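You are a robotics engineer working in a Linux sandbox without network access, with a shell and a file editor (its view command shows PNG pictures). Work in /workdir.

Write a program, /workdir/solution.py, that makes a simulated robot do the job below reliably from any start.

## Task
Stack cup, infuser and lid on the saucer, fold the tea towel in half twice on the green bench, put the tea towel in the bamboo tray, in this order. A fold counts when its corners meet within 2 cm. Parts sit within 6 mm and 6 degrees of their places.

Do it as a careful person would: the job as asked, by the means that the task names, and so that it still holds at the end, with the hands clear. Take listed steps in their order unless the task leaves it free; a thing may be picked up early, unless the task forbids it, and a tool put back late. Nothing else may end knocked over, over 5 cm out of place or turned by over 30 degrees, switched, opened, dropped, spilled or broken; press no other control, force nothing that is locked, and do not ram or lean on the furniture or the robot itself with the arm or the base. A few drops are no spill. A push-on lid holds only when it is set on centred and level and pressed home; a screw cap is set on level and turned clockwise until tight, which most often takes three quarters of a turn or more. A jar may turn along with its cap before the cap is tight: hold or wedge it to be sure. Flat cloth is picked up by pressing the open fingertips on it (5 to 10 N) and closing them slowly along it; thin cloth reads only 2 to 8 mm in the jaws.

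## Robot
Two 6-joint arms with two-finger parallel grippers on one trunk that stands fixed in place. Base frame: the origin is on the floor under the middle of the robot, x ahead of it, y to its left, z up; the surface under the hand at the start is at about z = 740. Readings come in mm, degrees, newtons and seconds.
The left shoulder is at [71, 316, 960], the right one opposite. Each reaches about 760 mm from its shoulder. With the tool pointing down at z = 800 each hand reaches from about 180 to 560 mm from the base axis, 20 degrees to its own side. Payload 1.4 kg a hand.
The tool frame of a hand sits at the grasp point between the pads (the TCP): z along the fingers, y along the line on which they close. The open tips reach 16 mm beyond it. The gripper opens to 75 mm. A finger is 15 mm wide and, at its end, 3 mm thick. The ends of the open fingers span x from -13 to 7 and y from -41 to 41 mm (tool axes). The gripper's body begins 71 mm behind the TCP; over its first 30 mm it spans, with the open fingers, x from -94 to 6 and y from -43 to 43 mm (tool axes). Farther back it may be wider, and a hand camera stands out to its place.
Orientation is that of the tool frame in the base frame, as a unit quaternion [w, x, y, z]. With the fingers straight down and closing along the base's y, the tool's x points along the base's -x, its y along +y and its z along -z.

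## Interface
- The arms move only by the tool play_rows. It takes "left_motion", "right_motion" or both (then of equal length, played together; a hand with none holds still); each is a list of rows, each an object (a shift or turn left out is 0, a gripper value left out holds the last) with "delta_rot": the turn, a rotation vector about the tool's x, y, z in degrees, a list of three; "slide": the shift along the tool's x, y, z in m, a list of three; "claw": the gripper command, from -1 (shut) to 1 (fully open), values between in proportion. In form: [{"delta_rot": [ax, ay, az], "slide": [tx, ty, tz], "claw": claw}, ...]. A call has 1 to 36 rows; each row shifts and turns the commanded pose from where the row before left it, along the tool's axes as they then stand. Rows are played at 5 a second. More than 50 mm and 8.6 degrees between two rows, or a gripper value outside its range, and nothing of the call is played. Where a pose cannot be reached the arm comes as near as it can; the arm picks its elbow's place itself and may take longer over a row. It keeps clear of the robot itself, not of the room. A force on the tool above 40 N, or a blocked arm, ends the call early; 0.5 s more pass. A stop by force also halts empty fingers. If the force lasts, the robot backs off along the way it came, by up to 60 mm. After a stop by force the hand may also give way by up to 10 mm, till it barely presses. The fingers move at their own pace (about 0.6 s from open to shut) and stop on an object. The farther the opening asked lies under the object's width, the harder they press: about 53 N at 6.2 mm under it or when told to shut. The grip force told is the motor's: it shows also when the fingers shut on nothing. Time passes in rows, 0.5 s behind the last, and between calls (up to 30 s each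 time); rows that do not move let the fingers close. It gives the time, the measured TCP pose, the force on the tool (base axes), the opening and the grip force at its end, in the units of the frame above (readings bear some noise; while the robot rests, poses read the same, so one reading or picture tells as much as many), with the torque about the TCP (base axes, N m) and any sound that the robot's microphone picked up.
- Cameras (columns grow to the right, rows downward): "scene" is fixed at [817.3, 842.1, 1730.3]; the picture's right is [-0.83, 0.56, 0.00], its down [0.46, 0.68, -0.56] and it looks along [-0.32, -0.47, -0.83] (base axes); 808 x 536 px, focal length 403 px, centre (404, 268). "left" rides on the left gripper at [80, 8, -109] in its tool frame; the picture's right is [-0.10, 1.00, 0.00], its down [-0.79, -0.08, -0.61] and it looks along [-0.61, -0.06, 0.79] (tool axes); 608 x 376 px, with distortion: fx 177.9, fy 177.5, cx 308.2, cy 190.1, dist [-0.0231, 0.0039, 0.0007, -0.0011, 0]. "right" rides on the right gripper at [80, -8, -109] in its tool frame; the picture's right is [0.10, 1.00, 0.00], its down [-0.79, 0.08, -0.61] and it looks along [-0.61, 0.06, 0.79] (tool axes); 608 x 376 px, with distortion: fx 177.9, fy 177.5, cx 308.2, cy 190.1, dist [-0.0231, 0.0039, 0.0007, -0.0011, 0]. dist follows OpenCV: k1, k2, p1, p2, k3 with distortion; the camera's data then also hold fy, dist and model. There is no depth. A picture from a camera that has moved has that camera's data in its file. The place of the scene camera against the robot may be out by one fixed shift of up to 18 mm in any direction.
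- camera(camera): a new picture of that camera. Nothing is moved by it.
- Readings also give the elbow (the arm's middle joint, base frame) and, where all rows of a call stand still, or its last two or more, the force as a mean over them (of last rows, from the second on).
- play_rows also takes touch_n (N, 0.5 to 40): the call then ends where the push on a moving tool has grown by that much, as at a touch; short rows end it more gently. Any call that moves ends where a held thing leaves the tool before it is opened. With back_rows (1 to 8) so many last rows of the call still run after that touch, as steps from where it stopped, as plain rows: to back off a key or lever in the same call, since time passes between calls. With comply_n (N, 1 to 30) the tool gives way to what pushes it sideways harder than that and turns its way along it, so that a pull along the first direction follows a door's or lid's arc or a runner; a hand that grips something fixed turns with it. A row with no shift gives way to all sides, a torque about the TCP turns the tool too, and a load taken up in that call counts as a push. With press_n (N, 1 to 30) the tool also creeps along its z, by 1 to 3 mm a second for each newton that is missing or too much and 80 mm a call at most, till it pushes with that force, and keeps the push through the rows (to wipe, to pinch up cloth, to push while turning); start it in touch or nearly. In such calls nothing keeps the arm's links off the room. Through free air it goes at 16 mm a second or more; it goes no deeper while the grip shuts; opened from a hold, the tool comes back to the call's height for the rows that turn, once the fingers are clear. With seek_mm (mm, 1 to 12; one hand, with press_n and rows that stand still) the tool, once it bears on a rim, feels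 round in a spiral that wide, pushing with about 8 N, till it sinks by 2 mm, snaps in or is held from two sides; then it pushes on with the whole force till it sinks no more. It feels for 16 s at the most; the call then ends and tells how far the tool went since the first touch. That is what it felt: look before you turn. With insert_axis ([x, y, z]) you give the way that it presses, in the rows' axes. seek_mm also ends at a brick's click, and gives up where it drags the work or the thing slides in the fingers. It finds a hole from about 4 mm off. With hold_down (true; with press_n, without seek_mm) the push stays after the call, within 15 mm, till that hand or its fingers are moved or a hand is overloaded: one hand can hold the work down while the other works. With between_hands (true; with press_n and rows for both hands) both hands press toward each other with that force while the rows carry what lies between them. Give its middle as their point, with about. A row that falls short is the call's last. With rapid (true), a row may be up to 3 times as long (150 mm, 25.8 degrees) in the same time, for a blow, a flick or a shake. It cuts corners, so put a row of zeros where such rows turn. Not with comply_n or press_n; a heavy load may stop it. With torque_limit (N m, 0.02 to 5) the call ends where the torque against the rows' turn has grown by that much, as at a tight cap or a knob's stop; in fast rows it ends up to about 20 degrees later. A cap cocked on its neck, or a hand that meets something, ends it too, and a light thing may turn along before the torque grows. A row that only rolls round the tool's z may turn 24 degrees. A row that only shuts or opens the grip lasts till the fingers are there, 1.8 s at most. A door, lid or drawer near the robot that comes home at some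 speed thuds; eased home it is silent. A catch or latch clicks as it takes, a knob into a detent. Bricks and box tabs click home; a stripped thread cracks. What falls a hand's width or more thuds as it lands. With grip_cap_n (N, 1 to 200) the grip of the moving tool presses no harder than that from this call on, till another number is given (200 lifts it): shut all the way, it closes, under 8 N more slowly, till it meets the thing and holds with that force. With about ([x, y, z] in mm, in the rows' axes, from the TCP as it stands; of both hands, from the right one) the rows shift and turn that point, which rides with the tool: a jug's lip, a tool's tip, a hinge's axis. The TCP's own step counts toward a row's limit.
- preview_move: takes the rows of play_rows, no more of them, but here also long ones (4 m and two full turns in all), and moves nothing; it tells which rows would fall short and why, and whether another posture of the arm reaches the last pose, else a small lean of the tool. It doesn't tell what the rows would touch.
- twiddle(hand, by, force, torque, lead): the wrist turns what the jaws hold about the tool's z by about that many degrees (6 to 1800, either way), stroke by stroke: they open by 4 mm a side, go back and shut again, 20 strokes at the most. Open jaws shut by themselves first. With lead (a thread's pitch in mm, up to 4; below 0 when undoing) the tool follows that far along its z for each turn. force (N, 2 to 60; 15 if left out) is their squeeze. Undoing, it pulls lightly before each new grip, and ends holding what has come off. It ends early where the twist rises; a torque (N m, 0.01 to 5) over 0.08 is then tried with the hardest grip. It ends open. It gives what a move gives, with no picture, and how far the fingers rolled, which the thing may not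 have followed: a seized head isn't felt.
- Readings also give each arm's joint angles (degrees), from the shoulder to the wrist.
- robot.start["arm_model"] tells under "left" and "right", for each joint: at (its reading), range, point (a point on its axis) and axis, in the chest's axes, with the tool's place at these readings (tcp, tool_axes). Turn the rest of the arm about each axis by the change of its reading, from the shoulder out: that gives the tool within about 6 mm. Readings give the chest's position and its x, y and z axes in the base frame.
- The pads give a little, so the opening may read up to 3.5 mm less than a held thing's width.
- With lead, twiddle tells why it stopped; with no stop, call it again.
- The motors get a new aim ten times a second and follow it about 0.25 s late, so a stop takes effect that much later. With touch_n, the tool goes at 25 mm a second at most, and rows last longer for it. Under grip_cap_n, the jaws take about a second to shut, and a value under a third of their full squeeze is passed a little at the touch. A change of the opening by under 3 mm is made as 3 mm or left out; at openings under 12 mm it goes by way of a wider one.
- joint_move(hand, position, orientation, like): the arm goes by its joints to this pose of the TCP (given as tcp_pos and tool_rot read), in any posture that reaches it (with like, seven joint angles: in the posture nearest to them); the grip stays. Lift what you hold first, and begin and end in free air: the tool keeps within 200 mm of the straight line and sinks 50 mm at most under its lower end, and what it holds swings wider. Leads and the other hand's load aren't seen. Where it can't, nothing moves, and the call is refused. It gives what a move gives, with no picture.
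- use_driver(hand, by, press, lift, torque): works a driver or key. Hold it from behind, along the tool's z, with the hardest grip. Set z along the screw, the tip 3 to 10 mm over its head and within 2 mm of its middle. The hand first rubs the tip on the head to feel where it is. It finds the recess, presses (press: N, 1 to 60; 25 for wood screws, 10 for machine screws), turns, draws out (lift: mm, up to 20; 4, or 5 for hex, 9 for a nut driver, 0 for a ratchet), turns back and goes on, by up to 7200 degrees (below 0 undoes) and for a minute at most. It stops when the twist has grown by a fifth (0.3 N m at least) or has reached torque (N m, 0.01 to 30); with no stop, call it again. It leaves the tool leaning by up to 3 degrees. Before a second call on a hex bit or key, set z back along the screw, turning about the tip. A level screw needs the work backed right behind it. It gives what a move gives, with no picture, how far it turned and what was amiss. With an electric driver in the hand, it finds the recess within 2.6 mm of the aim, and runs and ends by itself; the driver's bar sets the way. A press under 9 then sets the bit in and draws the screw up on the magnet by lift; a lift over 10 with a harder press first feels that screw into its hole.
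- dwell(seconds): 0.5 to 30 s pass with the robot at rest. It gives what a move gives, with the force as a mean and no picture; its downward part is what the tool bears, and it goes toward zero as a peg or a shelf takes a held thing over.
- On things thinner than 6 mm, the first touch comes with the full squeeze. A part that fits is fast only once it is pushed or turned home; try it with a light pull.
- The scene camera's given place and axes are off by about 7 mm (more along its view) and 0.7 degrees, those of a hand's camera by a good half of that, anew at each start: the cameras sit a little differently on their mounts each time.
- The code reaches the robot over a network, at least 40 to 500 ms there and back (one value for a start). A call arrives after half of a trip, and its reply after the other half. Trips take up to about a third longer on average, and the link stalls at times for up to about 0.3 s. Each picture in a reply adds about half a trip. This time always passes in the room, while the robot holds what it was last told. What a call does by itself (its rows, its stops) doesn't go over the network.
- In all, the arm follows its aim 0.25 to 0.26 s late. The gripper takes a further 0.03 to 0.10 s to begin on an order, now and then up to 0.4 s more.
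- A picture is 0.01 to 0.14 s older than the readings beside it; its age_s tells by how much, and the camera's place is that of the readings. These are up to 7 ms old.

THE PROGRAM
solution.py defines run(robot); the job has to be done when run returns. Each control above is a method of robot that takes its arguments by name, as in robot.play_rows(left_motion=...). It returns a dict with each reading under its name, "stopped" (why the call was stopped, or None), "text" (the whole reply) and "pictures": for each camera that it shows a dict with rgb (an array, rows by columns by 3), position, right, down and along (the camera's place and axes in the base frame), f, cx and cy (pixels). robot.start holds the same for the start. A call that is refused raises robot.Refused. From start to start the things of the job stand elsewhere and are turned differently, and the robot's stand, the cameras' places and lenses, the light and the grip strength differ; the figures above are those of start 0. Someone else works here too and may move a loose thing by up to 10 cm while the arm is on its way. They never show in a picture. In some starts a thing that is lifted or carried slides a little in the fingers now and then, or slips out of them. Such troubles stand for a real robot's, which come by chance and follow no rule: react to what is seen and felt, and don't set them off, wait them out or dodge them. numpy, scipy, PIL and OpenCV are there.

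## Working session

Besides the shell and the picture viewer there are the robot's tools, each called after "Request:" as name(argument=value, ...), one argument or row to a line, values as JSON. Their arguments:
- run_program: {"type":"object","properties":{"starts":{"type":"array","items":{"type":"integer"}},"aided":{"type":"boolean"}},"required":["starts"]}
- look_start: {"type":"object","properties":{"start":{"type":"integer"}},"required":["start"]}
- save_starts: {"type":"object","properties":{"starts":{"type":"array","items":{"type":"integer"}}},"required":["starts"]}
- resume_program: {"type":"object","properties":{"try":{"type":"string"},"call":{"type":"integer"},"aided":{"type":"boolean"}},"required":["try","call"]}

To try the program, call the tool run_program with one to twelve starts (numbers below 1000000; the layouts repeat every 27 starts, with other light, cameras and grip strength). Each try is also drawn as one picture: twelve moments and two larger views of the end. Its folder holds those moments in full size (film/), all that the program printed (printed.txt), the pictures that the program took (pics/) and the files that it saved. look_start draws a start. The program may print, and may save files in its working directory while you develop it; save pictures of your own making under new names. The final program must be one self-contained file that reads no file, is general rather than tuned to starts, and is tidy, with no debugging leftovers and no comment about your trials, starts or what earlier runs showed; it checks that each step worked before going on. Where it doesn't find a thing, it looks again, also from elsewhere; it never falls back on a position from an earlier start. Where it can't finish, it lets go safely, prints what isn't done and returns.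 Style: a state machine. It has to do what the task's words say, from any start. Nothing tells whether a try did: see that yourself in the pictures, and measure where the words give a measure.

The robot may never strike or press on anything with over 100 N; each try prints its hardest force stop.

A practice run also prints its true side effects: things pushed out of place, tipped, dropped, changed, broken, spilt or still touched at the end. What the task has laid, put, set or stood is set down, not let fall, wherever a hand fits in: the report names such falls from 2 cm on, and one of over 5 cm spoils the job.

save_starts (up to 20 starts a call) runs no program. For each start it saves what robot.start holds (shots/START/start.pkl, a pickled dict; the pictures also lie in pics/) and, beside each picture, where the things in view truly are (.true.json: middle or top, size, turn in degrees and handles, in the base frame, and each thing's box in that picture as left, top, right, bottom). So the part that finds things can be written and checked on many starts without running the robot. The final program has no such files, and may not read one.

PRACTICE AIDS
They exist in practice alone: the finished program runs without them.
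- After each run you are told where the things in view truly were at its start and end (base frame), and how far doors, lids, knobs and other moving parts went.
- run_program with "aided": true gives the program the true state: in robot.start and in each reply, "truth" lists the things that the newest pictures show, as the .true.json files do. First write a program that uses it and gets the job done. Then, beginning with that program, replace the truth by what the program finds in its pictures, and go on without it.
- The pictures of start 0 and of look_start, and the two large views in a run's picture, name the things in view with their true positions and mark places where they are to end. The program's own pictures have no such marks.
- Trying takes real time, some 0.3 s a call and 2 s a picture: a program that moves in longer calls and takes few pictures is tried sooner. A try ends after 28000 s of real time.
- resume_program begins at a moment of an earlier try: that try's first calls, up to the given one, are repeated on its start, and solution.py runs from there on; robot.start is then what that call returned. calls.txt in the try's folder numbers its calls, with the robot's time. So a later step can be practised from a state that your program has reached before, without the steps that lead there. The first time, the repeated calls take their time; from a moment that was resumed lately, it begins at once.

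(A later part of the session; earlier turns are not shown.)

View /tmp/z.png

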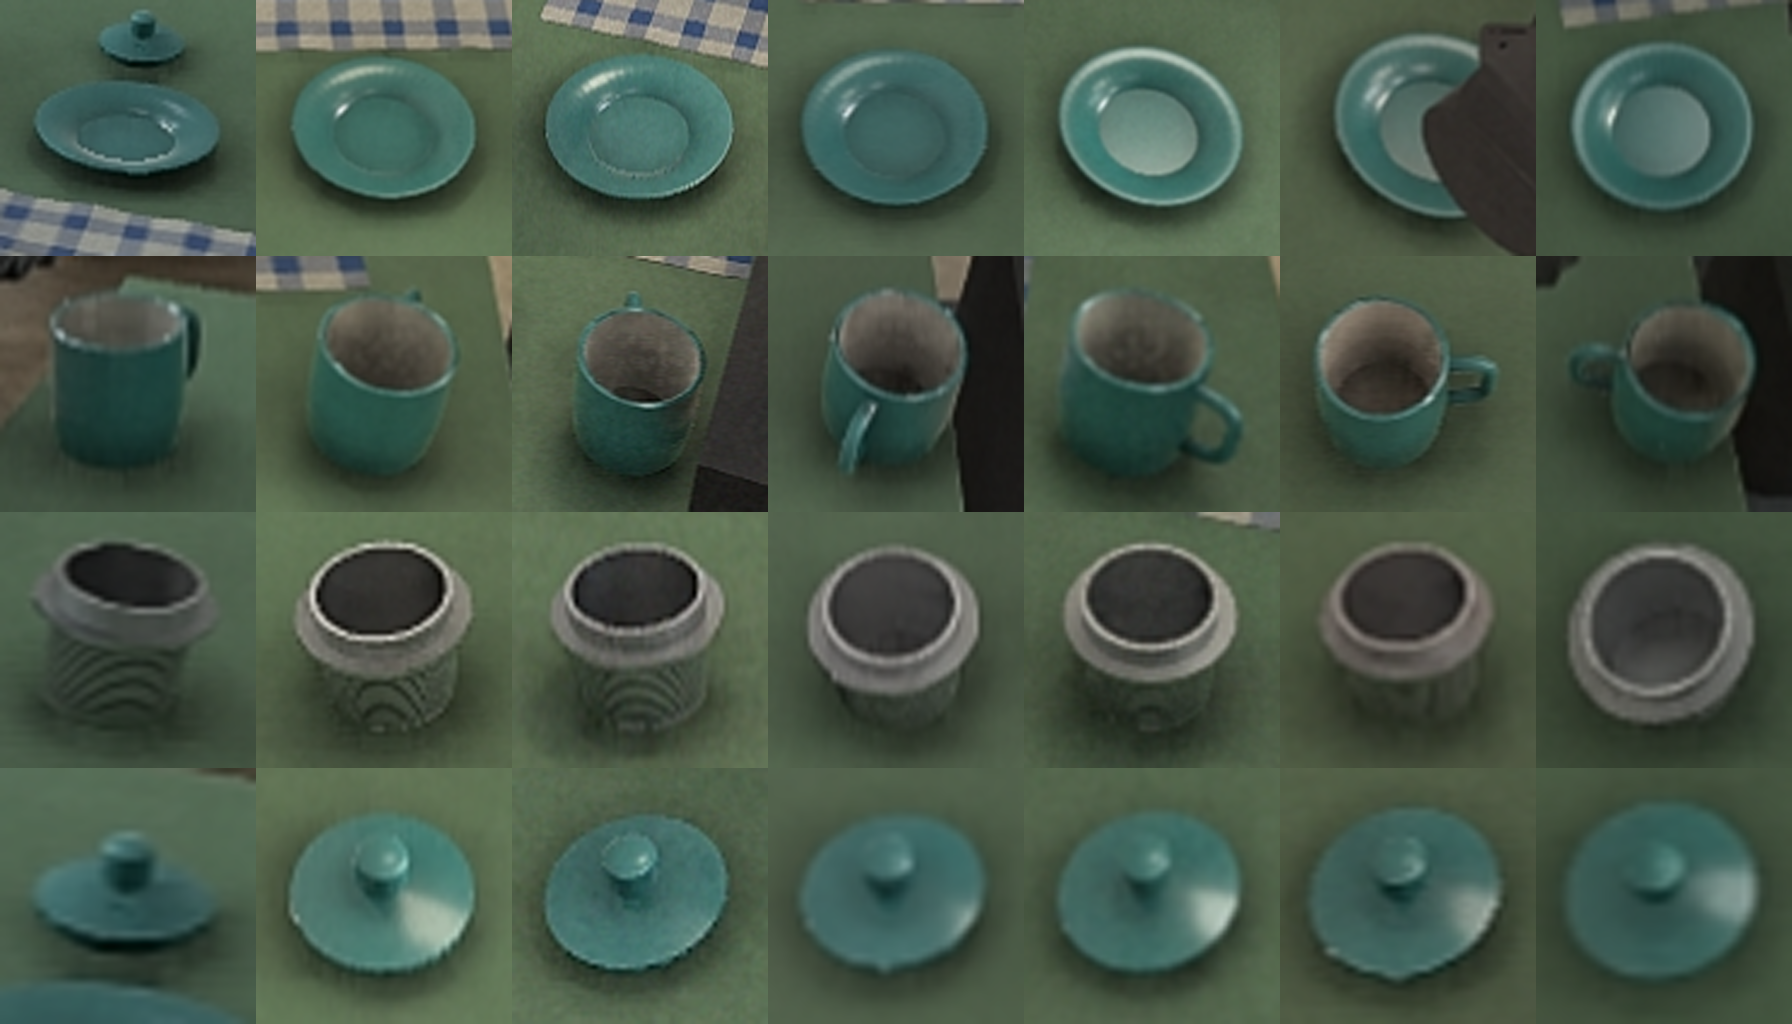

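View /tmp/m18.png

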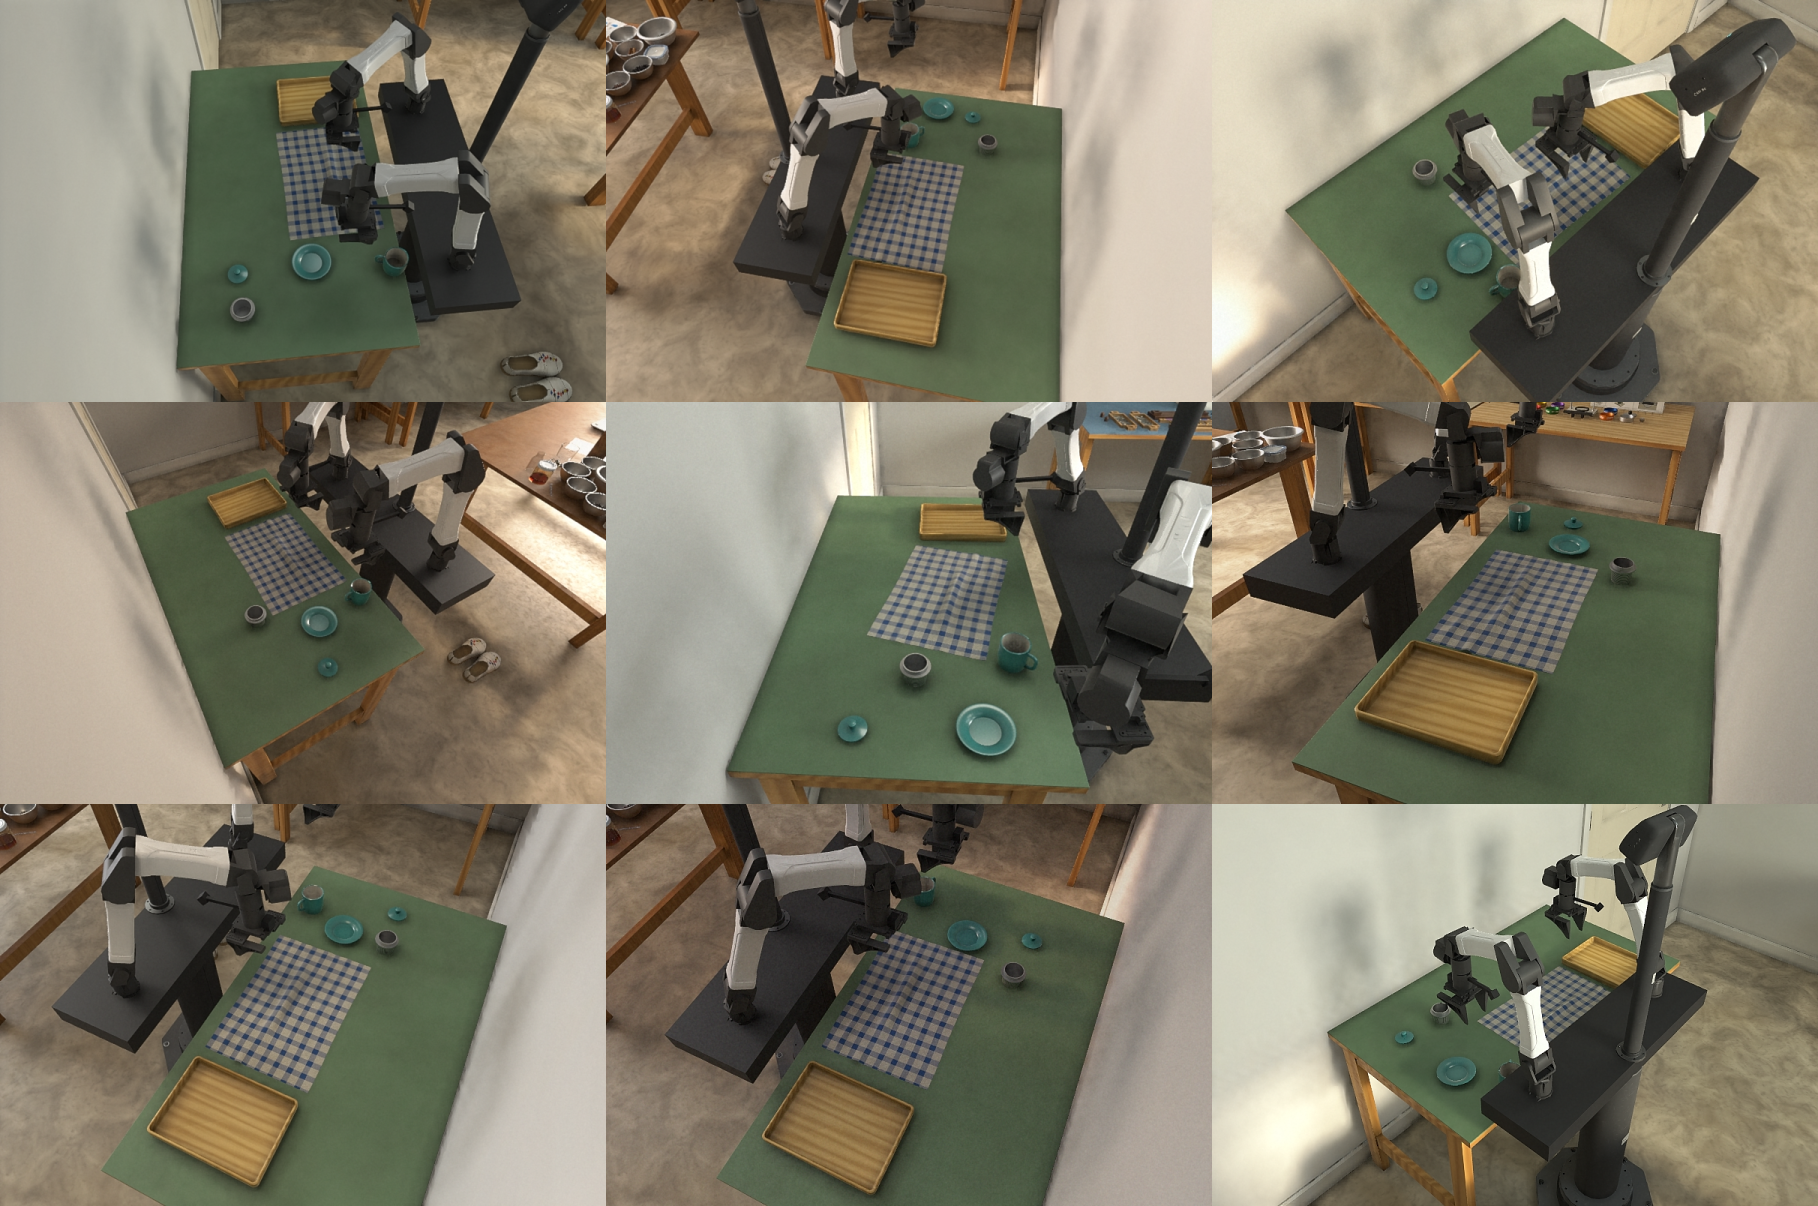

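```bash
mkdir -p /workdir/dev; cd /workdir; cat > solution.py <<'E'
import numpy as np, time, os, sys, pickle
from scipy.spatial.transform import Rotation as Rot
def run(robot):
    print(os.getcwd(), os.listdir('.'), os.path.exists('/workdir/dev'), os.cpu_count())
    def show(tag,r):
        print(tag, r['t'], r['stopped'], r['left_tcp_pos'], r['left_tool_rot'], r['left_wrist_force'], r['left_joint angles'], list(r.get('pictures',{}).keys()), round(time.time()-t0,1))
    t0=time.time()
    show('start',robot.start)
    for i in range(3):
        r=robot.play_rows(left_motion=[{}]); show('zero',r)
    print(r['text'])
    r=robot.play_rows(left_motion=[{'slide':[-0.02,-0.02,0]}]*10); show('mv',r)
    r=robot.play_rows(left_motion=[{}]*3); show('zero',r)
    for i in range(6):
        r=robot.play_rows(left_motion=[{'slide':[0,0,0.001]}]); show('1mm',r)
    for i in range(6):
        r=robot.play_rows(left_motion=[{'slide':[0.001,0,0.0]}]); show('1mmx',r)
    r=robot.camera(camera='left'); show('cam',r); print(r['text'])
    r=robot.joint_move(hand='left',position=[400,300,900],orientation=[0,0,1,0]); show('jm',r); print(r['text'])
    r=robot.dwell(seconds=2); show('dw',r)
    r=robot.preview_move(left_motion=[{'slide':[-0.3,0,0]}]); print(r)
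    r=robot.joint_move(hand='right',position=[400,0,850],orientation=[0,0,1,0]); show('jm',r)
    for c in ['left','right','scene']:
        r=robot.camera(camera=c); show('cam',r)
    print(r.keys())
E
```

```text
(no output)
```

Request:
run_program(
  starts=[3],
  aided=true,
)

```text
start 3: the program crashed; ended at 16 s after 18 calls; force stops 0; side effects: none; picture: runs/003_start3/film.png
truly, at the start (base frame, mm): saucer middle [475.0, 334.0, 748.0], turned -93.0 degrees; infuser cup middle [268.0, 405.0, 776.0], turned 66.0 degrees; steel infuser middle [715.0, 350.0, 769.0], turned -149.0 degrees; cup lid middle [452.0, 471.0, 755.0], turned 133.0 degrees; tea towel middle [471.0, 16.0, 741.0], its own corners [[325.0, -216.0, 741.0], [636.0, -207.0, 741.0], [619.0, 250.0, 741.0], [305.0, 238.0, 743.0]], 99% lying open; green bench top [545.0, 0.0, 740.0], turned -90.0 degrees; linen tray top [395.0, -370.0, 745.0], turned -90.0 degrees; bamboo tray middle [395.0, -370.0, 755.0], turned -90.0 degrees
truly, at the end (base frame, mm): saucer middle [475.0, 334.0, 748.0], turned -93.0 degrees; infuser cup middle [268.0, 405.0, 776.0], turned 66.0 degrees; steel infuser middle [715.0, 350.0, 769.0], turned -149.0 degrees; cup lid middle [452.0, 471.0, 755.0], turned 133.0 degrees; tea towel middle [471.0, 16.0, 741.0], its own corners [[325.0, -216.0, 741.0], [636.0, -207.0, 741.0], [619.0, 250.0, 741.0], [305.0, 238.0, 743.0]], 99% lying open; green bench top [545.0, 0.0, 740.0], turned -90.0 degrees; linen tray top [395.0, -370.0, 745.0], turned -90.0 degrees; bamboo tray middle [395.0, -370.0, 755.0], turned -90.0 degrees
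, 0.0, 1.0]]
mv 4.2 None [440.2, 207.1, 978.4] [0.003, 0.004, 1.0, -0.001] [-4.2, 1.0, -2.5] [12.4, 39.0, 0.0, 52.4, 88.2, 90.0, 11.9] [] 4.8
zero 5.5 None [440.3, 207.1, 978.4] [0.003, 0.004, 1.0, -0.001] [-3.6, 0.1, -1.7] [12.4, 39.0, 0.0, 52.4, 88.2, 90.0, 11.9] [] 6.3
1mm 6.4 None [438.2, 207.0, 975.8] [-0.001, 0.005, 1.0, 0.0] [5.4, -1.4, 1.7] [12.5, 38.9, 0.0, 53.4, 87.8, 90.0, 11.9] [] 8.0
1mm 7.3 None [438.1, 206.4, 974.7] [-0.001, 0.004, 1.0, 0.0] [0.6, -0.4, -0.5] [12.6, 38.9, 0.0, 53.5, 87.7, 90.0, 12.0] [] 8.9
1mm 8.2 None [438.7, 206.5, 973.2] [-0.001, 0.004, 1.0, 0.0] [3.2, -1.0, 2.2] [12.5, 38.9, 0.0, 53.9, 87.3, 90.0, 12.0] [] 9.9
1mm 9.0 None [437.8, 206.4, 972.5] [-0.002, 0.004, 1.0, 0.001] [4.0, -1.4, 1.8] [12.6, 38.7, 0.0, 54.4, 87.0, 90.0, 12.0] [] 10.8
1mm 9.9 None [438.2, 207.3, 971.7] [-0.001, 0.004, 1.0, 0.001] [6.5, -0.7, 1.7] [12.5, 38.6, 0.0, 54.8, 86.7, 90.0, 12.0] [] 11.7
1mm 10.8 None [437.8, 206.5, 971.6] [-0.001, 0.004, 1.0, 0.0] [-1.2, 0.6, -1.0] [12.5, 38.5, 0.0, 54.9, 86.7, 90.0, 12.0] [] 12.6
1mmx 11.7 None [436.4, 205.9, 970.3] [-0.002, 0.004, 1.0, 0.001] [5.2, -1.2, 1.3] [12.7, 38.1, 0.0, 55.9, 86.2, 90.0, 12.1] [] 14.1
1mmx 12.5 None [434.2, 206.7, 970.5] [-0.002, 0.004, 1.0, 0.001] [4.8, -0.4, 1.4] [12.6, 37.4, 0.0, 56.9, 85.8, 90.0, 12.1] [] 15.0
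1mmx 13.4 None [433.6, 205.9, 970.8] [-0.002, 0.004, 1.0, 0.001] [3.6, -1.1, 1.7] [12.8, 37.4, 0.0, 57.0, 85.8, 90.0, 12.2] [] 15.8
1mmx 14.3 None [432.9, 206.3, 970.8] [-0.002, 0.004, 1.0, 0.001] [4.2, -0.6, 0.8] [12.7, 37.1, 0.0, 57.4, 85.6, 90.0, 12.2] [] 16.8
1mmx 15.2 None [432.1, 206.3, 970.1] [-0.001, 0.004, 1.0, 0.001] [6.2, -1.0, 2.8] [12.8, 36.8, 0.0, 58.1, 85.3, 90.0, 12.2] [] 17.8
1mmx 16.0 None [431.7, 206.3, 970.0] [-0.002, 0.004, 1.0, 0.001] [4.2, -0.8, 0.8] [12.8, 36.6, 0.0, 58.4, 85.1, 90.0, 12.2] [] 18.7
Traceback (most recent call last):
  File "solution.py", line 18, in run
    r=robot.camera(camera='left'); show('cam',r); print(r['text'])
                                   ~~~~^^^^^^^^^
  File "solution.py", line 6, in show
    print(tag, r['t'], r['stopped'], r['left_tcp_pos'], r['left_tool_rot'], r['left_wrist_force'], r['left_joint angles'], list(r.get('pictures',{}).keys()), round(time.time()-t0,1))
               ~^^^^^
KeyError: 't'
```

```bash
cd /workdir; ls -R runs | head -40; head -30 runs/003_start3/printed.txt; cat runs/003_start3/calls.txt | cut -c1-200 | head -30
```

```text
runs:
003_start3

runs/003_start3:
calls.txt
film
film.png
pics
printed.txt
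solution.py

runs/003_start3/film:
00_0s.png
01_0s.png
02_6s.png
03_6s.png
04_6s.png
05_11s.png
06_11s.png
07_16s.png
08_16s.png
09_16s.png
10_16s.png
11_16s.png

runs/003_start3/pics:
000_left.json
000_left.png
000_right.json
000_right.png
000_scene.json
000_scene.png
021_left.json
021_left.png
/workdir/runs/003_start3 ['.link', 'solution.py', 'printed.txt', 'pics'] True 2
start 0.0 None [351.3, 294.6, 978.0] [0.002, 0.002, 1.0, 0.002] [-0.5, 0.5, -0.8] [1.0, 13.6, 0.0, 89.7, 76.5, 90.2, 0.8] ['scene', 'right', 'left'] 0.0
zero 0.8 None [351.2, 294.9, 978.0] [0.002, 0.002, 1.0, 0.002] [-0.5, -0.6, -0.2] [1.0, 13.6, 0.0, 89.7, 76.5, 90.2, 0.8] [] 1.0
zero 1.7 None [351.2, 294.9, 978.0] [0.002, 0.002, 1.0, 0.002] [-1.0, 0.5, -0.3] [1.0, 13.6, 0.0, 89.7, 76.5, 90.2, 0.8] [] 2.1
zero 2.6 None [351.2, 294.9, 978.0] [0.002, 0.002, 1.0, 0.002] [1.3, -0.4, -0.7] [1.0, 13.6, 0.0, 89.7, 76.5, 90.2, 0.8] [] 3.0
t: 2.6
left_tcp_pos: [351.2, 294.9, 978.0]
left_tool_rot: [0.002, 0.002, 1.0, 0.002]
left_wrist_force: [1.3, -0.4, -0.7]
left_mean force: [-0.35, 0.12, 0.15]
left_moment: [0.01, 0.01, -0.02]
left_width: 74.9
left_grasp_force: 0.1
left_joint angles: [1.0, 13.6, 0.0, 89.7, 76.5, 90.2, 0.8]
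left_elbow: [142.1, 298.8, 1217.0]
right_tcp_pos: [272.8, -16.2, 958.5]
right_tool_rot: [0.0, -0.002, 1.0, 0.004]
right_wrist_force: [-0.3, -0.5, 0.4]
right_mean force: [-0.4, -0.15, 0.17]
right_moment: [0.0, 0.01, 0.0]
right_width: 74.9
right_grasp_force: 0.1
right_joint angles: [47.8, 24.5, 0.0, 79.7, 75.5, 89.7, 47.5]
right_elbow: [146.8, -203.8, 1200.2]
left joints allow a turn about the tool's z of: [120.0, -120.0]
chest position: [0.1, 0.1, 960.2]
chest axes: [[1.0, 0.0, 0.0], [0.0, 1.0, 0.0], [0.0, 0.0, 1.0]]
mv 4.2 None [440.2, 207.1, 978.4] [0.003, 0.004, 1.0, -0.001] [-4.2, 1.0, -2.5] [12.4, 39.0, 0.0, 52.4, 88.2, 90.0, 11.9] [] 4.8
zero 5.5 None [440.3, 207.1, 978.4] [0.003, 0.004, 1.0, -0.001] [-3.6, 0.1, -1.7] [12.4, 39.0, 0.0, 52.4, 88.2, 90.0, 11.9] [] 6.3
1mm 6.4 None [438.2, 207.0, 975.8] [-0.001, 0.005, 1.0, 0.0] [5.4, -1.4, 1.7] [12.5, 38.9, 0.0, 53.4, 87.8, 90.0, 11.9] [] 8.0
1 0.8 s play_rows
2 1.7 s play_rows
3 2.6 s play_rows
4 4.2 s play_rows
5 5.5 s play_rows
6 6.4 s play_rows
7 7.3 s play_rows
8 8.2 s play_rows
9 9.0 s play_rows
10 9.9 s play_rows
11 10.8 s play_rows
12 11.7 s play_rows
13 12.5 s play_rows
14 13.4 s play_rows
15 14.3 s play_rows
16 15.2 s play_rows
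17 16.0 s play_rows
18 16.2 s camera
```

```bash
cd /workdir/dev; cat > /tmp/k.py <<'E'
import pickle,numpy as np
for s in range(0,40,8):
    d=pickle.load(open(f'/workdir/shots/{s}/start.pkl','rb'))
    for h in ['left','right']:
        m=d['arm_model'][h];P=np.array(m['point']);A=np.array(m['axis']);T=np.array(m['tool_axes']);tcp=np.array(m['tcp'])
        rad=np.cross(A[1],[0,0,1]); 
        q=np.array(m['at']);ps=np.radians(q[1]+q[3]+q[4]); u=rad*np.sin(ps)+np.array([0,0,1])*np.cos(ps)
        # intersection of axes 6 and 7
        M=np.c_[A[5],-A[6]];t=np.linalg.lstsq(M,P[6]-P[5],rcond=None)[0];W=P[5]+t[0]*A[5]
        print(h,P[0],((P[1]-P[0])@rad).round(1),np.linalg.norm(P[3]-P[1]).round(1),np.linalg.norm(P[4]-P[3]).round(1),
          (np.degrees(np.arctan2((P[4]-P[3])@rad,(P[4]-P[3])[2]))-q[1]-q[3]).round(2),(np.degrees(np.arctan2((P[3]-P[1])@rad,(P[3]-P[1])[2]))-q[1]).round(2),((W-P[4])@u).round(1),((W-P[4])@A[1]).round(1),((W-P[4])@np.cross(u,A[1])).round(1),(T@(tcp-W)).round(1), A[5]@rad, A[6]@T[2])
        p=d['pictures'][h]
        from scipy.spatial.transform import Rotation as Rot
        R=Rot.from_quat(d[h+'_tool_rot'],scalar_first=True).as_matrix()
        print('    ',(R.T@(p['position']-d[h+'_tcp_pos'])).round(1),(R.T@p['right']).round(3),(R.T@p['down']).round(3),(R.T@p['along']).round(3),p['f'],p['fy'],p['cx'],p['cy'],p['dist'],p['rgb'].shape)
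E
python3 /tmp/k.py; cat /workdir/runs/003_start3/pics/021_left.json
```

```text
left [ 60.  300.  -40.9] 20.1 264.0 252.3 -13.77 -0.01 74.1 0.1 0.0 [ 4.400e+01 -1.000e-01  1.663e+02] 0.9999415300000001 -0.99991906
     [  81.     7.3 -109.3] [-0.098  0.995 -0.001] [-0.787 -0.078 -0.612] [-0.61  -0.059  0.791] 177.9 177.5 308.2 190.1 [-0.0231  0.0039  0.0007 -0.0011  0.    ] (376, 608, 3)
right [  60.  -300.   -40.9] 20.0 264.0 252.3 -13.75 -0.01 74.0 -0.1 -0.0 [ 44.    0.  166.3] -0.99995849 1.00004685
     [  80.3   -7.7 -109.9] [0.098 0.995 0.   ] [-0.787  0.077 -0.613] [-0.61  0.06  0.79] 177.9 177.5 308.2 190.1 [-0.0231  0.0039  0.0007 -0.0011  0.    ] (376, 608, 3)
left [ 60.  300.  -40.9] 20.0 264.0 252.2 -13.75 -0.01 74.0 0.0 0.0 [4.400e+01 1.000e-01 1.663e+02] 0.99991505 -1.00007412
     [  78.9    7.  -109.3] [-0.096  0.995  0.   ] [-0.786 -0.076 -0.614] [-0.611 -0.059  0.789] 177.9 177.5 308.2 190.1 [-0.0231  0.0039  0.0007 -0.0011  0.    ] (376, 608, 3)
right [  60.  -300.   -40.9] 20.0 264.0 252.2 -13.76 0.01 74.0 -0.1 -0.0 [ 43.9  -0.  166.3] -1.00000148 1.00008042
     [  79.9   -8.1 -110.2] [ 0.096  0.995 -0.002] [-0.787  0.075 -0.612] [-0.609  0.061  0.791] 177.9 177.5 308.2 190.1 [-0.0231  0.0039  0.0007 -0.0011  0.    ] (376, 608, 3)
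left [ 60.  300.  -40.9] 20.0 264.0 252.2 -13.77 0.01 74.0 0.0 -0.1 [ 4.400e+01 -1.000e-01  1.664e+02] 0.9999369 -1.00003856
     [  80.     9.3 -109.4] [-0.097  0.995  0.001] [-0.787 -0.076 -0.612] [-0.609 -0.061  0.791] 177.9 177.5 308.2 190.1 [-0.0231  0.0039  0.0007 -0.0011  0.    ] (376, 608, 3)
right [  60.  -300.   -40.9] 20.0 264.0 252.3 -13.78 -0.0 74.0 -0.1 -0.0 [4.410e+01 1.000e-01 1.664e+02] -0.9999914000000001 1.00003205
     [  79.7   -7.9 -109.9] [ 0.096  0.995 -0.   ] [-0.788  0.076 -0.611] [-0.608  0.059  0.791] 177.9 177.5 308.2 190.1 [-0.0231  0.0039  0.0007 -0.0011  0.    ] (376, 608, 3)
left [ 60.  300.  -40.9] 20.0 264.0 252.3 -13.76 -0.0 74.0 -0.0 -0.1 [4.410e+01 1.000e-01 1.663e+02] 1.0000287700000001 -1.00008045
     [  81.5    8.5 -109.2] [-0.099  0.995  0.001] [-0.786 -0.077 -0.613] [-0.61  -0.062  0.79 ] 177.9 177.5 308.2 190.1 [-0.0231  0.0039  0.0007 -0.0011  0.    ] (376, 608, 3)
right [  60.  -300.   -40.9] 20.0 264.0 252.2 -13.75 0.01 73.9 -0.0 0.1 [ 44.   -0.  166.4] -1.0000826900000002 1.0000425
     [  80.2   -7.7 -110. ] [0.097 0.995 0.   ] [-0.787  0.077 -0.612] [-0.609  0.059  0.791] 177.9 177.5 308.2 190.1 [-0.0231  0.0039  0.0007 -0.0011  0.    ] (376, 608, 3)
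left [ 60.  300.  -40.9] 20.0 264.0 252.2 -13.75 -0.0 73.9 0.0 0.0 [ 44.   -0.  166.3] 0.99997461 -1.000034
     [  80.9    7.4 -109.4] [-0.096  0.995  0.   ] [-0.787 -0.076 -0.612] [-0.61  -0.059  0.791] 177.9 177.5 308.2 190.1 [-0.0231  0.0039  0.0007 -0.0011  0.    ] (376, 608, 3)
right [  60.  -300.   -40.9] 20.0 264.0 252.3 -13.75 -0.0 74.0 -0.1 -0.0 [ 44.    0.  166.2] -1.0000242499999998 1.00005297
     [  80.1   -7.6 -110. ] [ 0.097  0.995 -0.001] [-0.788  0.077 -0.611] [-0.609  0.06   0.791] 177.9 177.5 308.2 190.1 [-0.0231  0.0039  0.0007 -0.0011  0.    ] (376, 608, 3)
{"position": [351.8, 213.4, 1079.2], "right": [0.1063, 0.9944, -0.0001], "down": [0.7876, -0.0841, 0.6104], "along": [0.607, -0.065, -0.792], "f": 177.9, "cx": 308.2, "cy": 190.1, "fy": 177.5, "dist": [-0.0231, 0.0039, 0.0007, -0.0011, 0], "model": "radial", "age_s": 0.032}
```

```bash
cd /workdir/dev; cat > lib0.py <<'E'
import numpy as np, pickle, time, cv2
from scipy.spatial.transform import Rotation as Rot
BASE={'left':np.array([60.,300,960]),'right':np.array([60.,-300,960])}
SG={'left':-1,'right':1}
LO=np.array([-148,-88,2,-88,2,-118.]);HI=np.array([173,118,175,88,178,118.])
def rx(a): a=np.radians(a);c,s=np.cos(a),np.sin(a);return np.array([[1,0,0],[0,c,-s],[0,s,c]])
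def ry(a): a=np.radians(a);c,s=np.cos(a),np.sin(a);return np.array([[c,0,s],[0,1,0],[-s,0,c]])
def rz(a): a=np.radians(a);c,s=np.cos(a),np.sin(a);return np.array([[c,-s,0],[s,c,0],[0,0,1]])
def chain(h,q):
    sg=SG[h];R=rz(sg*q[0]);p=BASE[h].copy();J=[(p.copy(),np.array([0,0,sg*1.]),R)]
    p=p+R@[20,0,0];R=R@ry(q[1]);J.append((p,R[:,1],R))
    p=p+R@[0,0,264];R=R@ry(q[2]);J.append((p,R[:,1],R))
    p=p+R@[-60,0,245];R=R@ry(q[3]);J.append((p,R[:,1],R))
    p=p+R@[0,0,74];J.append((p,sg*R[:,0],R@rx(sg*(q[4]-90))));R=J[-1][2]
    R=R@rz(sg*q[5]);J.append((p,sg*R[:,2],R))
    return p+R@[44,0,166.3],R,J
def fk(h,q): return chain(h,q)[:2]
def ik(h,p,R):
    sg=SG[h];W=p-R@[44,0,166.3]-BASE[h];az=np.degrees(np.arctan2(W[1],W[0]));A=rz(-az)@R
    z=A[:,2];b=np.degrees(np.arcsin(np.clip(-z[1],-1,1)));ps=np.degrees(np.arctan2(z[0],z[2]))%360
    B=(ry(ps)@rx(b)).T@A;c=np.degrees(np.arctan2(B[1,0],B[0,0]))
    u=np.hypot(W[0],W[1])-20-74*np.sin(np.radians(ps));v=W[2]-74*np.cos(np.radians(ps))
    L=np.hypot(60,245);d=np.hypot(u,v);ce=(d*d-264**2-L*L)/(2*264*L)
    if abs(ce)>1: return None
    e=np.arccos(ce);q2=np.degrees(np.arctan2(u,v)-np.arctan2(L*np.sin(e),264+L*np.cos(e)));q3=np.degrees(e+np.arctan2(60,245))
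    return np.array([sg*az,q2,q3,ps-q2-q3,90+sg*b,sg*c])
def ok(h,p,R,m=2):
    q=ik(h,np.array(p,float),R);return q is not None and (q>LO+m).all() and (q<HI-m).all()
def down(yaw=0,tilt=0,roll=0): return rz(yaw)@ry(180-tilt)@rx(roll)
def q6(r,h): q=r[h+'_joint angles'];return np.array(q[:2]+q[3:])
def pose(r,h): return np.array(r[h+'_tcp_pos']),Rot.from_quat(r[h+'_tool_rot'],scalar_first=True).as_matrix()
def project(cam,P):
    P=np.atleast_2d(P)-cam['position'];z=P@cam['along'];x=P@cam['right']/z;y=P@cam['down']/z
    if 'dist' in cam:
        k1,k2,p1,p2,k3=cam['dist'];r2=x*x+y*y;g=1+r2*(k1+r2*(k2+r2*k3))
        x,y=x*g+2*p1*x*y+p2*(r2+2*x*x),y*g+p1*(r2+2*y*y)+2*p2*x*y
    return np.c_[cam['f']*x+cam['cx'],cam.get('fy',cam['f'])*y+cam['cy']]
class Bot:
    def __init__(s,robot):
        s.r=robot;s.last=robot.start;s.log=[];s.pics=[];s.t0=time.time();s.cmd={h:pose(s.last,h) for h in BASE}
    def call(s,name,**k):
        r=getattr(s.r,name)(**k)
        if 't' in r: s.last=r
        s.log.append((name,k,{a:b for a,b in r.items() if a!='pictures'}));return r
    def pose(s,h): return pose(s.last,h)
    def pic(s,c,tag=''):
        r=s.call('camera',camera=c);p=dict(r['pictures'][c]);p.update(cam=c,tag=tag,truth=r.get('truth'),state={a:b for a,b in s.last.items() if a not in('pictures','truth')});s.pics.append(p);return p
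    def rows(s,h,pts,n):
        p0,R0=s.pose(h);out=[]
        for p,R in pts:
            out.append({'slide':(R0.T@(p-p0)/1000).tolist(),'delta_rot':Rot.from_matrix(R0.T@R).as_rotvec(degrees=True).tolist()});p0,R0=p,R
        return out
    def go(s,goals,step=30,turn=6,claw=None,n=None,**k):
        dl={}
        for h,(p,R) in goals.items():
            p0,R0=s.pose(h);p=np.array(p,float);w=Rot.from_matrix(R0.T@R).as_rotvec();dl[h]=(p0,R0,p-p0,w)
        n=n or int(np.ceil(max(max(np.linalg.norm(d[2])/step,np.degrees(np.linalg.norm(d[3]))/turn,1) for d in dl.values())))
        rows={h:s.rows(h,[(p0+d*i/n,R0@Rot.from_rotvec(w*i/n).as_matrix()) for i in range(1,n+1)],n) for h,(p0,R0,d,w) in dl.items()}
        if claw is not None:
            for h in rows:
                for x in rows[h]: x['claw']=claw
        for i in range(0,n,36):
            r=s.call('play_rows',**{h+'_motion':v[i:i+36] for h,v in rows.items()},**k)
            if r['stopped']: print('STOP',r['stopped']);break
        return r
    def to(s,h,p,R,**k): return s.go({h:(p,R)},**k)
    def show(s,tag,h):
        r=s.last;p,R=s.pose(h);print(f"{tag} t={r['t']} real={time.time()-s.t0:.0f} {h} p={p} zax={R[:,2].round(3)} F={r[h+'_wrist_force']} w={r[h+'_width']} g={r[h+'_grasp_force']} {r['stopped']}")
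    def save(s): pickle.dump({'log':s.log,'pics':s.pics,'start':s.r.start},open('data.pkl','wb'))
def truth(r):
    t=r['truth'];t=t['things'] if isinstance(t,dict) and 'things' in t else t
    return {x['name']:x for x in t}
E
cat > /tmp/t.py <<'E'
import sys;sys.path.insert(0,'/workdir/dev')
from lib0 import *
for s in range(0,40,8):
    d=pickle.load(open(f'/workdir/shots/{s}/start.pkl','rb'))
    for h in BASE:
        q=q6(d,h);p,R=fk(h,q);p2,R2=pose(d,h)
        print(h,(p-p2).round(1),Rot.from_matrix(R.T@R2).as_rotvec(degrees=True).round(2),(ik(h,p,R)-q).round(3))
print('reach by tilt at z=765,795,850,900,950,1000')
for tilt in [-30,-20,-10,0,10,20,30,40,50,60,70]:
    o=[]
    for z in [756,795,850,900,950,1000,1050]:
        rr=[r for r in range(60,800,5) if ok('left',[60+r,300,z],down(0,tilt))]
        o.append((rr[0],rr[-1]) if rr else None)
    print(tilt,o)
E
python3 /tmp/t.py
```

```text
left [ 0.1  0.2 -0.1] [ 0.04  0.05 -0.03] [ 0. -0.  0.  0.  0.  0.]
right [-0.5 -0.1 -0.1] [-0.09 -0.06  0.07] [ 0. -0.  0. -0.  0.  0.]
left [ 0.1 -0.3 -0.2] [-0.06  0.07  0.05] [-0. -0. -0.  0.  0. -0.]
right [0.4 0.2 0.1] [ 0.1  -0.01 -0.03] [ 0.  0. -0.  0.  0.  0.]
left [-0.2  0.5 -0. ] [-0.07 -0.11  0.04] [ 0.  0.  0. -0.  0.  0.]
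right [0.2 0.  0.1] [ 0.03 -0.06 -0.04] [ 0. -0. -0.  0.  0.  0.]
left [-0.3 -0.1 -0.4] [-0.01 -0.02 -0.13] [ 0.  0.  0.  0.  0. -0.]
right [-0.2  0.3  0.2] [ 0.1  -0.   -0.03] [0. 0. 0. 0. 0. 0.]
left [ 0.  0. -0.] [-0.01  0.03 -0.04] [-0.  0. -0.  0.  0.  0.]
right [-0.3  0.1 -0.1] [-0.01 -0.14 -0.03] [ 0.  0.  0. -0.  0.  0.]
reach by tilt at z=765,795,850,900,950,1000
-30 [(60, 350), (60, 335), (60, 305), (60, 250), (85, 115), None, None]
-20 [(60, 400), (60, 390), (60, 360), (60, 320), (60, 240), None, None]
-10 [(60, 445), (60, 440), (60, 420), (60, 385), (60, 330), None, None]
0 [(65, 490), (60, 485), (60, 470), (60, 445), (60, 410), (110, 335), None]
10 [(105, 530), (70, 525), (60, 515), (60, 500), (60, 470), (85, 425), (170, 340)]
20 [(150, 575), (120, 570), (60, 560), (60, 540), (60, 520), (70, 490), (115, 445)]
30 [(195, 615), (170, 610), (70, 600), (60, 585), (60, 565), (60, 540), (90, 505)]
40 [(235, 655), (225, 650), (120, 645), (95, 630), (75, 615), (75, 590), (75, 555)]
50 [(270, 690), (270, 690), (230, 685), (140, 675), (110, 660), (100, 635), (100, 610)]
60 [(325, 720), (300, 720), (290, 720), (185, 710), (160, 700), (125, 680), (125, 655)]
70 [(425, 740), (385, 745), (325, 745), (300, 740), (205, 730), (175, 720), (145, 700)]
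```

```bash
cd /workdir; cat > solution.py <<'E'
import sys;sys.path.insert(0,'/workdir/dev')
from lib0 import *
def run(robot):
    b=Bot(robot);T=truth(robot.start);rng=np.random.default_rng(int(abs(robot.start['left_tcp_pos'][0])*10))
    try:
        c=np.array(T['tea towel']['centre'])
        park={'left':([230,520,960],down(52,10)),'right':([230,-520,960],down(-52,10))}
        b.go(park);b.show('park','left');b.pic('scene','parked')
        for h in ['left','right']:
            n=0
            while n<22:
                az=np.degrees(np.arctan2(c[1]-BASE[h][1],c[0]-60))
                tilt=rng.uniform(-15,35);yaw=az+rng.uniform(-60,60) if n%2 else rng.uniform(-20,20)
                p=np.array([rng.uniform(280,600),c[1]+rng.uniform(-200,200),rng.uniform(850,960)])
                R=down(yaw,tilt,rng.uniform(-8,8))
                if not ok(h,p,R,5): continue
                b.to(h,p,R,step=45,turn=8);b.call('play_rows',**{h+'_motion':[{}]});b.show(f'cal {p.round()}',h);b.pic(h,'cal');n+=1
                if n%8==0: b.pic('scene','cal')
            b.go(park,step=45,turn=8)
        h='left'
        for name in ['infuser cup','saucer','cup lid','steel infuser']:
            o=np.array(T[name]['centre']);az=np.degrees(np.arctan2(o[1]-300,o[0]-60))
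            for z,want,back in [(920,0,0),(850,0,0),(840,30,60),(830,45,60)]:
                for tilt in range(want,66,3):
                    p=np.array([o[0],o[1],z])-rz(az)@[back,0,0]
                    if ok(h,p,down(az,tilt),3):
                        cam=p+down(az,tilt)@[80,8,-109]
                        if cam[2]<850 or (cam[0]<190 and cam[2]<960): break
                        b.to(h,p,down(az,tilt));b.call('play_rows',left_motion=[{}]);b.show(f'{name} {p.round()} {tilt}',h);b.pic(h,name);break
            p,R=b.pose(h);b.to(h,[p[0],p[1],910],R)
        b.pic('scene','end');b.pic('right','end')
    finally: b.save()
E
```

```text
(no output)
```

Request:
run_program(
  starts=[2,24],
  aided=true,
)

```text
start 2: the program ran to its end; ended at 173 s after 185 calls; force stops 0; side effects: none; picture: runs/004_start2/film.png
truly, at the start (base frame, mm): saucer middle [454.0, 390.0, 748.0], turned -82.0 degrees; infuser cup middle [258.0, 361.0, 776.0], turned -133.0 degrees; steel infuser middle [590.0, 336.0, 769.0], turned 100.0 degrees; cup lid middle [391.0, 543.0, 755.0], turned -126.0 degrees; tea towel middle [424.0, 60.0, 741.0], its own corners [[269.0, -166.0, 741.0], [579.0, -169.0, 741.0], [582.0, 288.0, 741.0], [268.0, 288.0, 743.0]], 98% lying open; green bench top [545.0, 50.0, 740.0], turned -90.0 degrees; linen tray top [395.0, -320.0, 745.0], turned -90.0 degrees; bamboo tray middle [395.0, -320.0, 755.0], turned -90.0 degrees
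truly, at the end (base frame, mm): saucer middle [454.0, 390.0, 748.0], turned -82.0 degrees; infuser cup middle [258.0, 361.0, 776.0], turned -133.0 degrees; steel infuser middle [590.0, 336.0, 769.0], turned 100.0 degrees; cup lid middle [391.0, 543.0, 755.0], turned -126.0 degrees; tea towel middle [424.0, 60.0, 741.0], its own corners [[269.0, -166.0, 741.0], [579.0, -169.0, 741.0], [582.0, 288.0, 741.0], [268.0, 288.0, 743.0]], 98% lying open; green bench top [545.0, 50.0, 740.0], turned -90.0 degrees; linen tray top [395.0, -320.0, 745.0], turned -90.0 degrees; bamboo tray middle [395.0, -320.0, 755.0], turned -90.0 degrees
4 -0.142 -0.99 ] F=[1.9, 0.8, -0.4] w=74.9 g=0.0 None
cal [349. -15. 867.] t=122.5 real=191 right p=[350.5 -14.4 868.4] zax=[-0.192 -0.023 -0.981] F=[-3.3, -3.3, -0.2] w=74.9 g=0.1 None
cal [419.  97. 929.] t=125.1 real=195 right p=[417.4  97.5 926.5] zax=[ 0.467  0.067 -0.882] F=[-2.3, -2.6, -1.2] w=74.9 g=0.1 None
cal [310. -61. 911.] t=128.5 real=199 right p=[310.1 -58.7 909.1] zax=[ 0.035  0.133 -0.99 ] F=[3.2, 1.9, -0.2] w=74.9 g=0.0 None
cal [ 291. -133.  877.] t=131.5 real=203 right p=[ 292.1 -134.4  877.8] zax=[-0.228 -0.02  -0.974] F=[-0.2, 0.0, 0.1] w=74.9 g=0.1 None
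cal [363.  54. 853.] t=133.9 real=206 right p=[361.5  54.9 854.7] zax=[ 0.075 -0.135 -0.988] F=[-3.9, -3.5, 1.1] w=74.9 g=0.0 None
infuser cup [258. 361. 920.] 0 t=140.0 real=213 left p=[257.6 362.4 919.7] zax=[-0.003  0.004 -1.   ] F=[-1.2, -0.8, -1.0] w=74.9 g=0.0 None
saucer [454. 390. 920.] 0 t=143.5 real=219 left p=[455.4 390.6 921.3] zax=[ 0.016  0.002 -1.   ] F=[-2.9, 0.2, -1.2] w=74.9 g=0.0 None
saucer [454. 390. 850.] 0 t=145.5 real=222 left p=[452.  389.8 851.3] zax=[-0.002 -0.    -1.   ] F=[0.2, -0.2, 1.7] w=74.9 g=0.1 None
saucer [396. 377. 840.] 30 t=148.1 real=226 left p=[394.9 376.6 837.6] zax=[ 0.475  0.107 -0.873] F=[2.2, 1.2, -0.1] w=74.9 g=0.0 None
saucer [396. 377. 830.] 45 t=150.1 real=229 left p=[394.8 376.6 829.6] zax=[ 0.691  0.157 -0.706] F=[-0.5, 0.3, -0.5] w=74.9 g=0.2 None
cup lid [391. 543. 920.] 0 t=154.4 real=234 left p=[390.4 541.5 921.8] zax=[ 0.006 -0.    -1.   ] F=[-3.7, -1.8, 0.2] w=74.9 g=0.1 None
cup lid [391. 543. 850.] 0 t=156.4 real=237 left p=[391.7 544.5 851.5] zax=[ 0.  0. -1.] F=[-0.7, 0.6, 1.4] w=74.9 g=0.1 None
cup lid [343. 507. 840.] 30 t=159.0 real=242 left p=[341.3 507.2 837.1] zax=[ 0.393  0.293 -0.872] F=[2.4, 1.2, -0.2] w=74.9 g=0.0 None
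cup lid [343. 507. 830.] 45 t=161.0 real=246 left p=[342.5 507.8 830.1] zax=[ 0.568  0.42  -0.708] F=[0.9, 1.1, -0.1] w=74.9 g=0.1 None
steel infuser [590. 336. 920.] 21 t=165.7 real=252 left p=[590.6 336.3 923.1] zax=[ 0.367  0.023 -0.93 ] F=[-0.6, -0.4, 0.1] w=74.9 g=0.1 None
steel infuser [590. 336. 850.] 15 t=167.7 real=256 left p=[588.4 335.5 850.2] zax=[ 0.252  0.016 -0.968] F=[-1.6, -0.5, 0.9] w=74.9 g=0.1 None
steel infuser [530. 332. 840.] 30 t=169.7 real=259 left p=[531.  332.3 836.1] zax=[ 0.494  0.033 -0.869] F=[3.5, 0.1, -0.4] w=74.9 g=0.0 None
steel infuser [530. 332. 830.] 45 t=171.7 real=262 left p=[528.2 331.9 829.3] zax=[ 0.699  0.049 -0.714] F=[2.6, 0.5, -0.2] w=74.9 g=0.0 None

start 24: the program ran to its end; ended at 199 s after 188 calls; force stops 0; side effects: none; picture: runs/004_start24/film.png
truly, at the start (base frame, mm): saucer middle [469.0, 238.0, 748.0], turned -87.0 degrees; infuser cup middle [326.0, 282.0, 776.0], turned -116.0 degrees; steel infuser middle [615.0, 227.0, 769.0], turned -52.0 degrees; cup lid middle [602.0, 385.0, 755.0], turned 53.0 degrees; tea towel middle [445.0, -90.0, 741.0], its own corners [[290.0, -316.0, 741.0], [601.0, -319.0, 741.0], [602.0, 138.0, 741.0], [288.0, 138.0, 743.0]], 100% lying open; green bench top [595.0, -100.0, 740.0], turned -90.0 degrees; linen tray top [445.0, -470.0, 745.0], turned -90.0 degrees
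truly, at the end (base frame, mm): saucer middle [469.0, 238.0, 748.0], turned -87.0 degrees; infuser cup middle [326.0, 282.0, 776.0], turned -116.0 degrees; steel infuser middle [615.0, 227.0, 769.0], turned -52.0 degrees; cup lid middle [602.0, 385.0, 755.0], turned 53.0 degrees; tea towel middle [445.0, -90.0, 741.0], its own corners [[290.0, -316.0, 741.0], [601.0, -319.0, 741.0], [602.0, 138.0, 741.0], [288.0, 138.0, 743.0]], 100% lying open; green bench top [595.0, -100.0, 740.0], turned -90.0 degrees; linen tray top [445.0, -470.0, 745.0], turned -90.0 degrees; bamboo tray middle [445.0, -470.0, 755.0], turned -90.0 degrees
w=75.0 g=0.1 None
cal [ 484. -253.  905.] t=144.7 real=210 right p=[ 481.9 -253.   904.9] zax=[ 0.504  0.09  -0.859] F=[-1.8, 0.2, -0.2] w=75.0 g=0.0 None
cal [ 540. -157.  914.] t=147.1 real=214 right p=[ 539.1 -158.   914.9] zax=[ 0.27  -0.015 -0.963] F=[5.1, 1.8, 0.5] w=75.0 g=0.1 None
cal [ 329. -192.  886.] t=149.9 real=218 right p=[ 332.4 -190.   883.8] zax=[ 0.309 -0.037 -0.95 ] F=[-0.5, -0.7, -1.5] w=75.0 g=0.0 None
cal [ 539. -271.  950.] t=152.9 real=222 right p=[ 537.  -272.6  950.5] zax=[ 0.568 -0.077 -0.82 ] F=[-3.4, -0.9, -1.4] w=75.0 g=0.1 None
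infuser cup [326. 282. 920.] 0 t=159.2 real=230 left p=[327.2 281.1 921.9] zax=[ 0.008 -0.    -1.   ] F=[-2.2, 0.8, -1.1] w=75.0 g=0.1 None
infuser cup [326. 282. 850.] 0 t=161.8 real=234 left p=[324.4 282.8 850.4] zax=[-0.006  0.    -1.   ] F=[0.0, -0.4, 1.7] w=75.0 g=0.0 None
saucer [469. 238. 920.] 0 t=165.8 real=239 left p=[468.3 238.4 920.8] zax=[ 0.01  -0.007 -1.   ] F=[-4.0, 1.2, -0.2] w=75.0 g=0.1 None
saucer [469. 238. 850.] 0 t=168.2 real=243 left p=[467.8 237.1 851. ] zax=[-0.002 -0.004 -1.   ] F=[0.2, 0.4, 1.0] w=75.0 g=0.1 None
saucer [410. 247. 840.] 30 t=171.1 real=247 left p=[408.9 247.1 839.7] zax=[ 0.486 -0.07  -0.871] F=[1.5, -0.2, -1.2] w=75.0 g=0.0 None
saucer [410. 247. 830.] 45 t=173.5 real=251 left p=[410.  246.5 829.6] zax=[ 0.696 -0.107 -0.71 ] F=[1.8, 0.2, -0.1] w=75.0 g=0.1 None
cup lid [602. 385. 920.] 24 t=178.2 real=257 left p=[602.3 386.1 922.1] zax=[ 0.409  0.06  -0.911] F=[-6.7, -0.9, -0.4] w=75.0 g=0.1 None
cup lid [602. 385. 850.] 18 t=180.6 real=261 left p=[599.1 384.3 847.2] zax=[ 0.298  0.048 -0.953] F=[2.0, 0.8, 0.3] w=75.0 g=0.1 None
cup lid [543. 376. 840.] 30 t=183.0 real=264 left p=[543.1 376.3 841.2] zax=[ 0.49   0.079 -0.868] F=[4.5, 1.3, -0.7] w=75.0 g=0.0 None
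cup lid [543. 376. 830.] 45 t=185.3 real=268 left p=[542.6 375.5 828.1] zax=[ 0.698  0.108 -0.708] F=[2.3, 0.2, -0.6] w=75.0 g=0.2 None
steel infuser [615. 227. 920.] 27 t=189.7 real=273 left p=[615.  225.3 923.1] zax=[ 0.461 -0.058 -0.885] F=[-7.6, 0.8, -1.6] w=75.0 g=0.0 None
steel infuser [615. 227. 850.] 21 t=192.1 real=277 left p=[614.6 226.8 851.8] zax=[ 0.359 -0.046 -0.932] F=[-7.2, 0.0, -0.3] w=75.0 g=0.0 None
steel infuser [556. 235. 840.] 30 t=194.5 real=280 left p=[555.2 234.3 836.2] zax=[ 0.485 -0.066 -0.872] F=[2.9, -0.6, 0.0] w=75.0 g=0.0 None
steel infuser [556. 235. 830.] 45 t=196.9 real=284 left p=[553.5 235.6 828.9] zax=[ 0.698 -0.091 -0.71 ] F=[3.4, -0.8, -1.2] w=75.0 g=0.1 None
```

```bash
cd /workdir; cat > /tmp/v.py <<'E'
import sys;sys.path.insert(0,'/workdir/dev')
from lib0 import *
D=pickle.load(open('runs/004_start24/data.pkl','rb'))
P=[p for p in D['pics'] if p['tag'] not in('cal','parked','end')]
T=truth(D['start'])
ims=[]
for i in [0,1,2,3,5,7,9,11,13]:
    p=P[i];im=p['rgb'].copy()
    for n,r,z in [('saucer',62,757),('steel infuser',36,790),('cup lid',31,748),('infuser cup',35.5,812)]:
        a=np.linspace(0,6.28,24);c=T[n]['centre'];uv=project(p,np.c_[c[0]+r*np.cos(a),c[1]+r*np.sin(a),0*a+z])
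        for u in uv: cv2.circle(im,tuple(int(x) for x in np.clip(u,-999,999)),1,(255,0,0),-1)
    ims.append(im)
cv2.imwrite('/tmp/a.png',np.vstack([np.hstack(ims[3*r:3*r+3]) for r in range(3)])[...,::-1])
E
python3 /tmp/v.py
```

```text
(no output)
```

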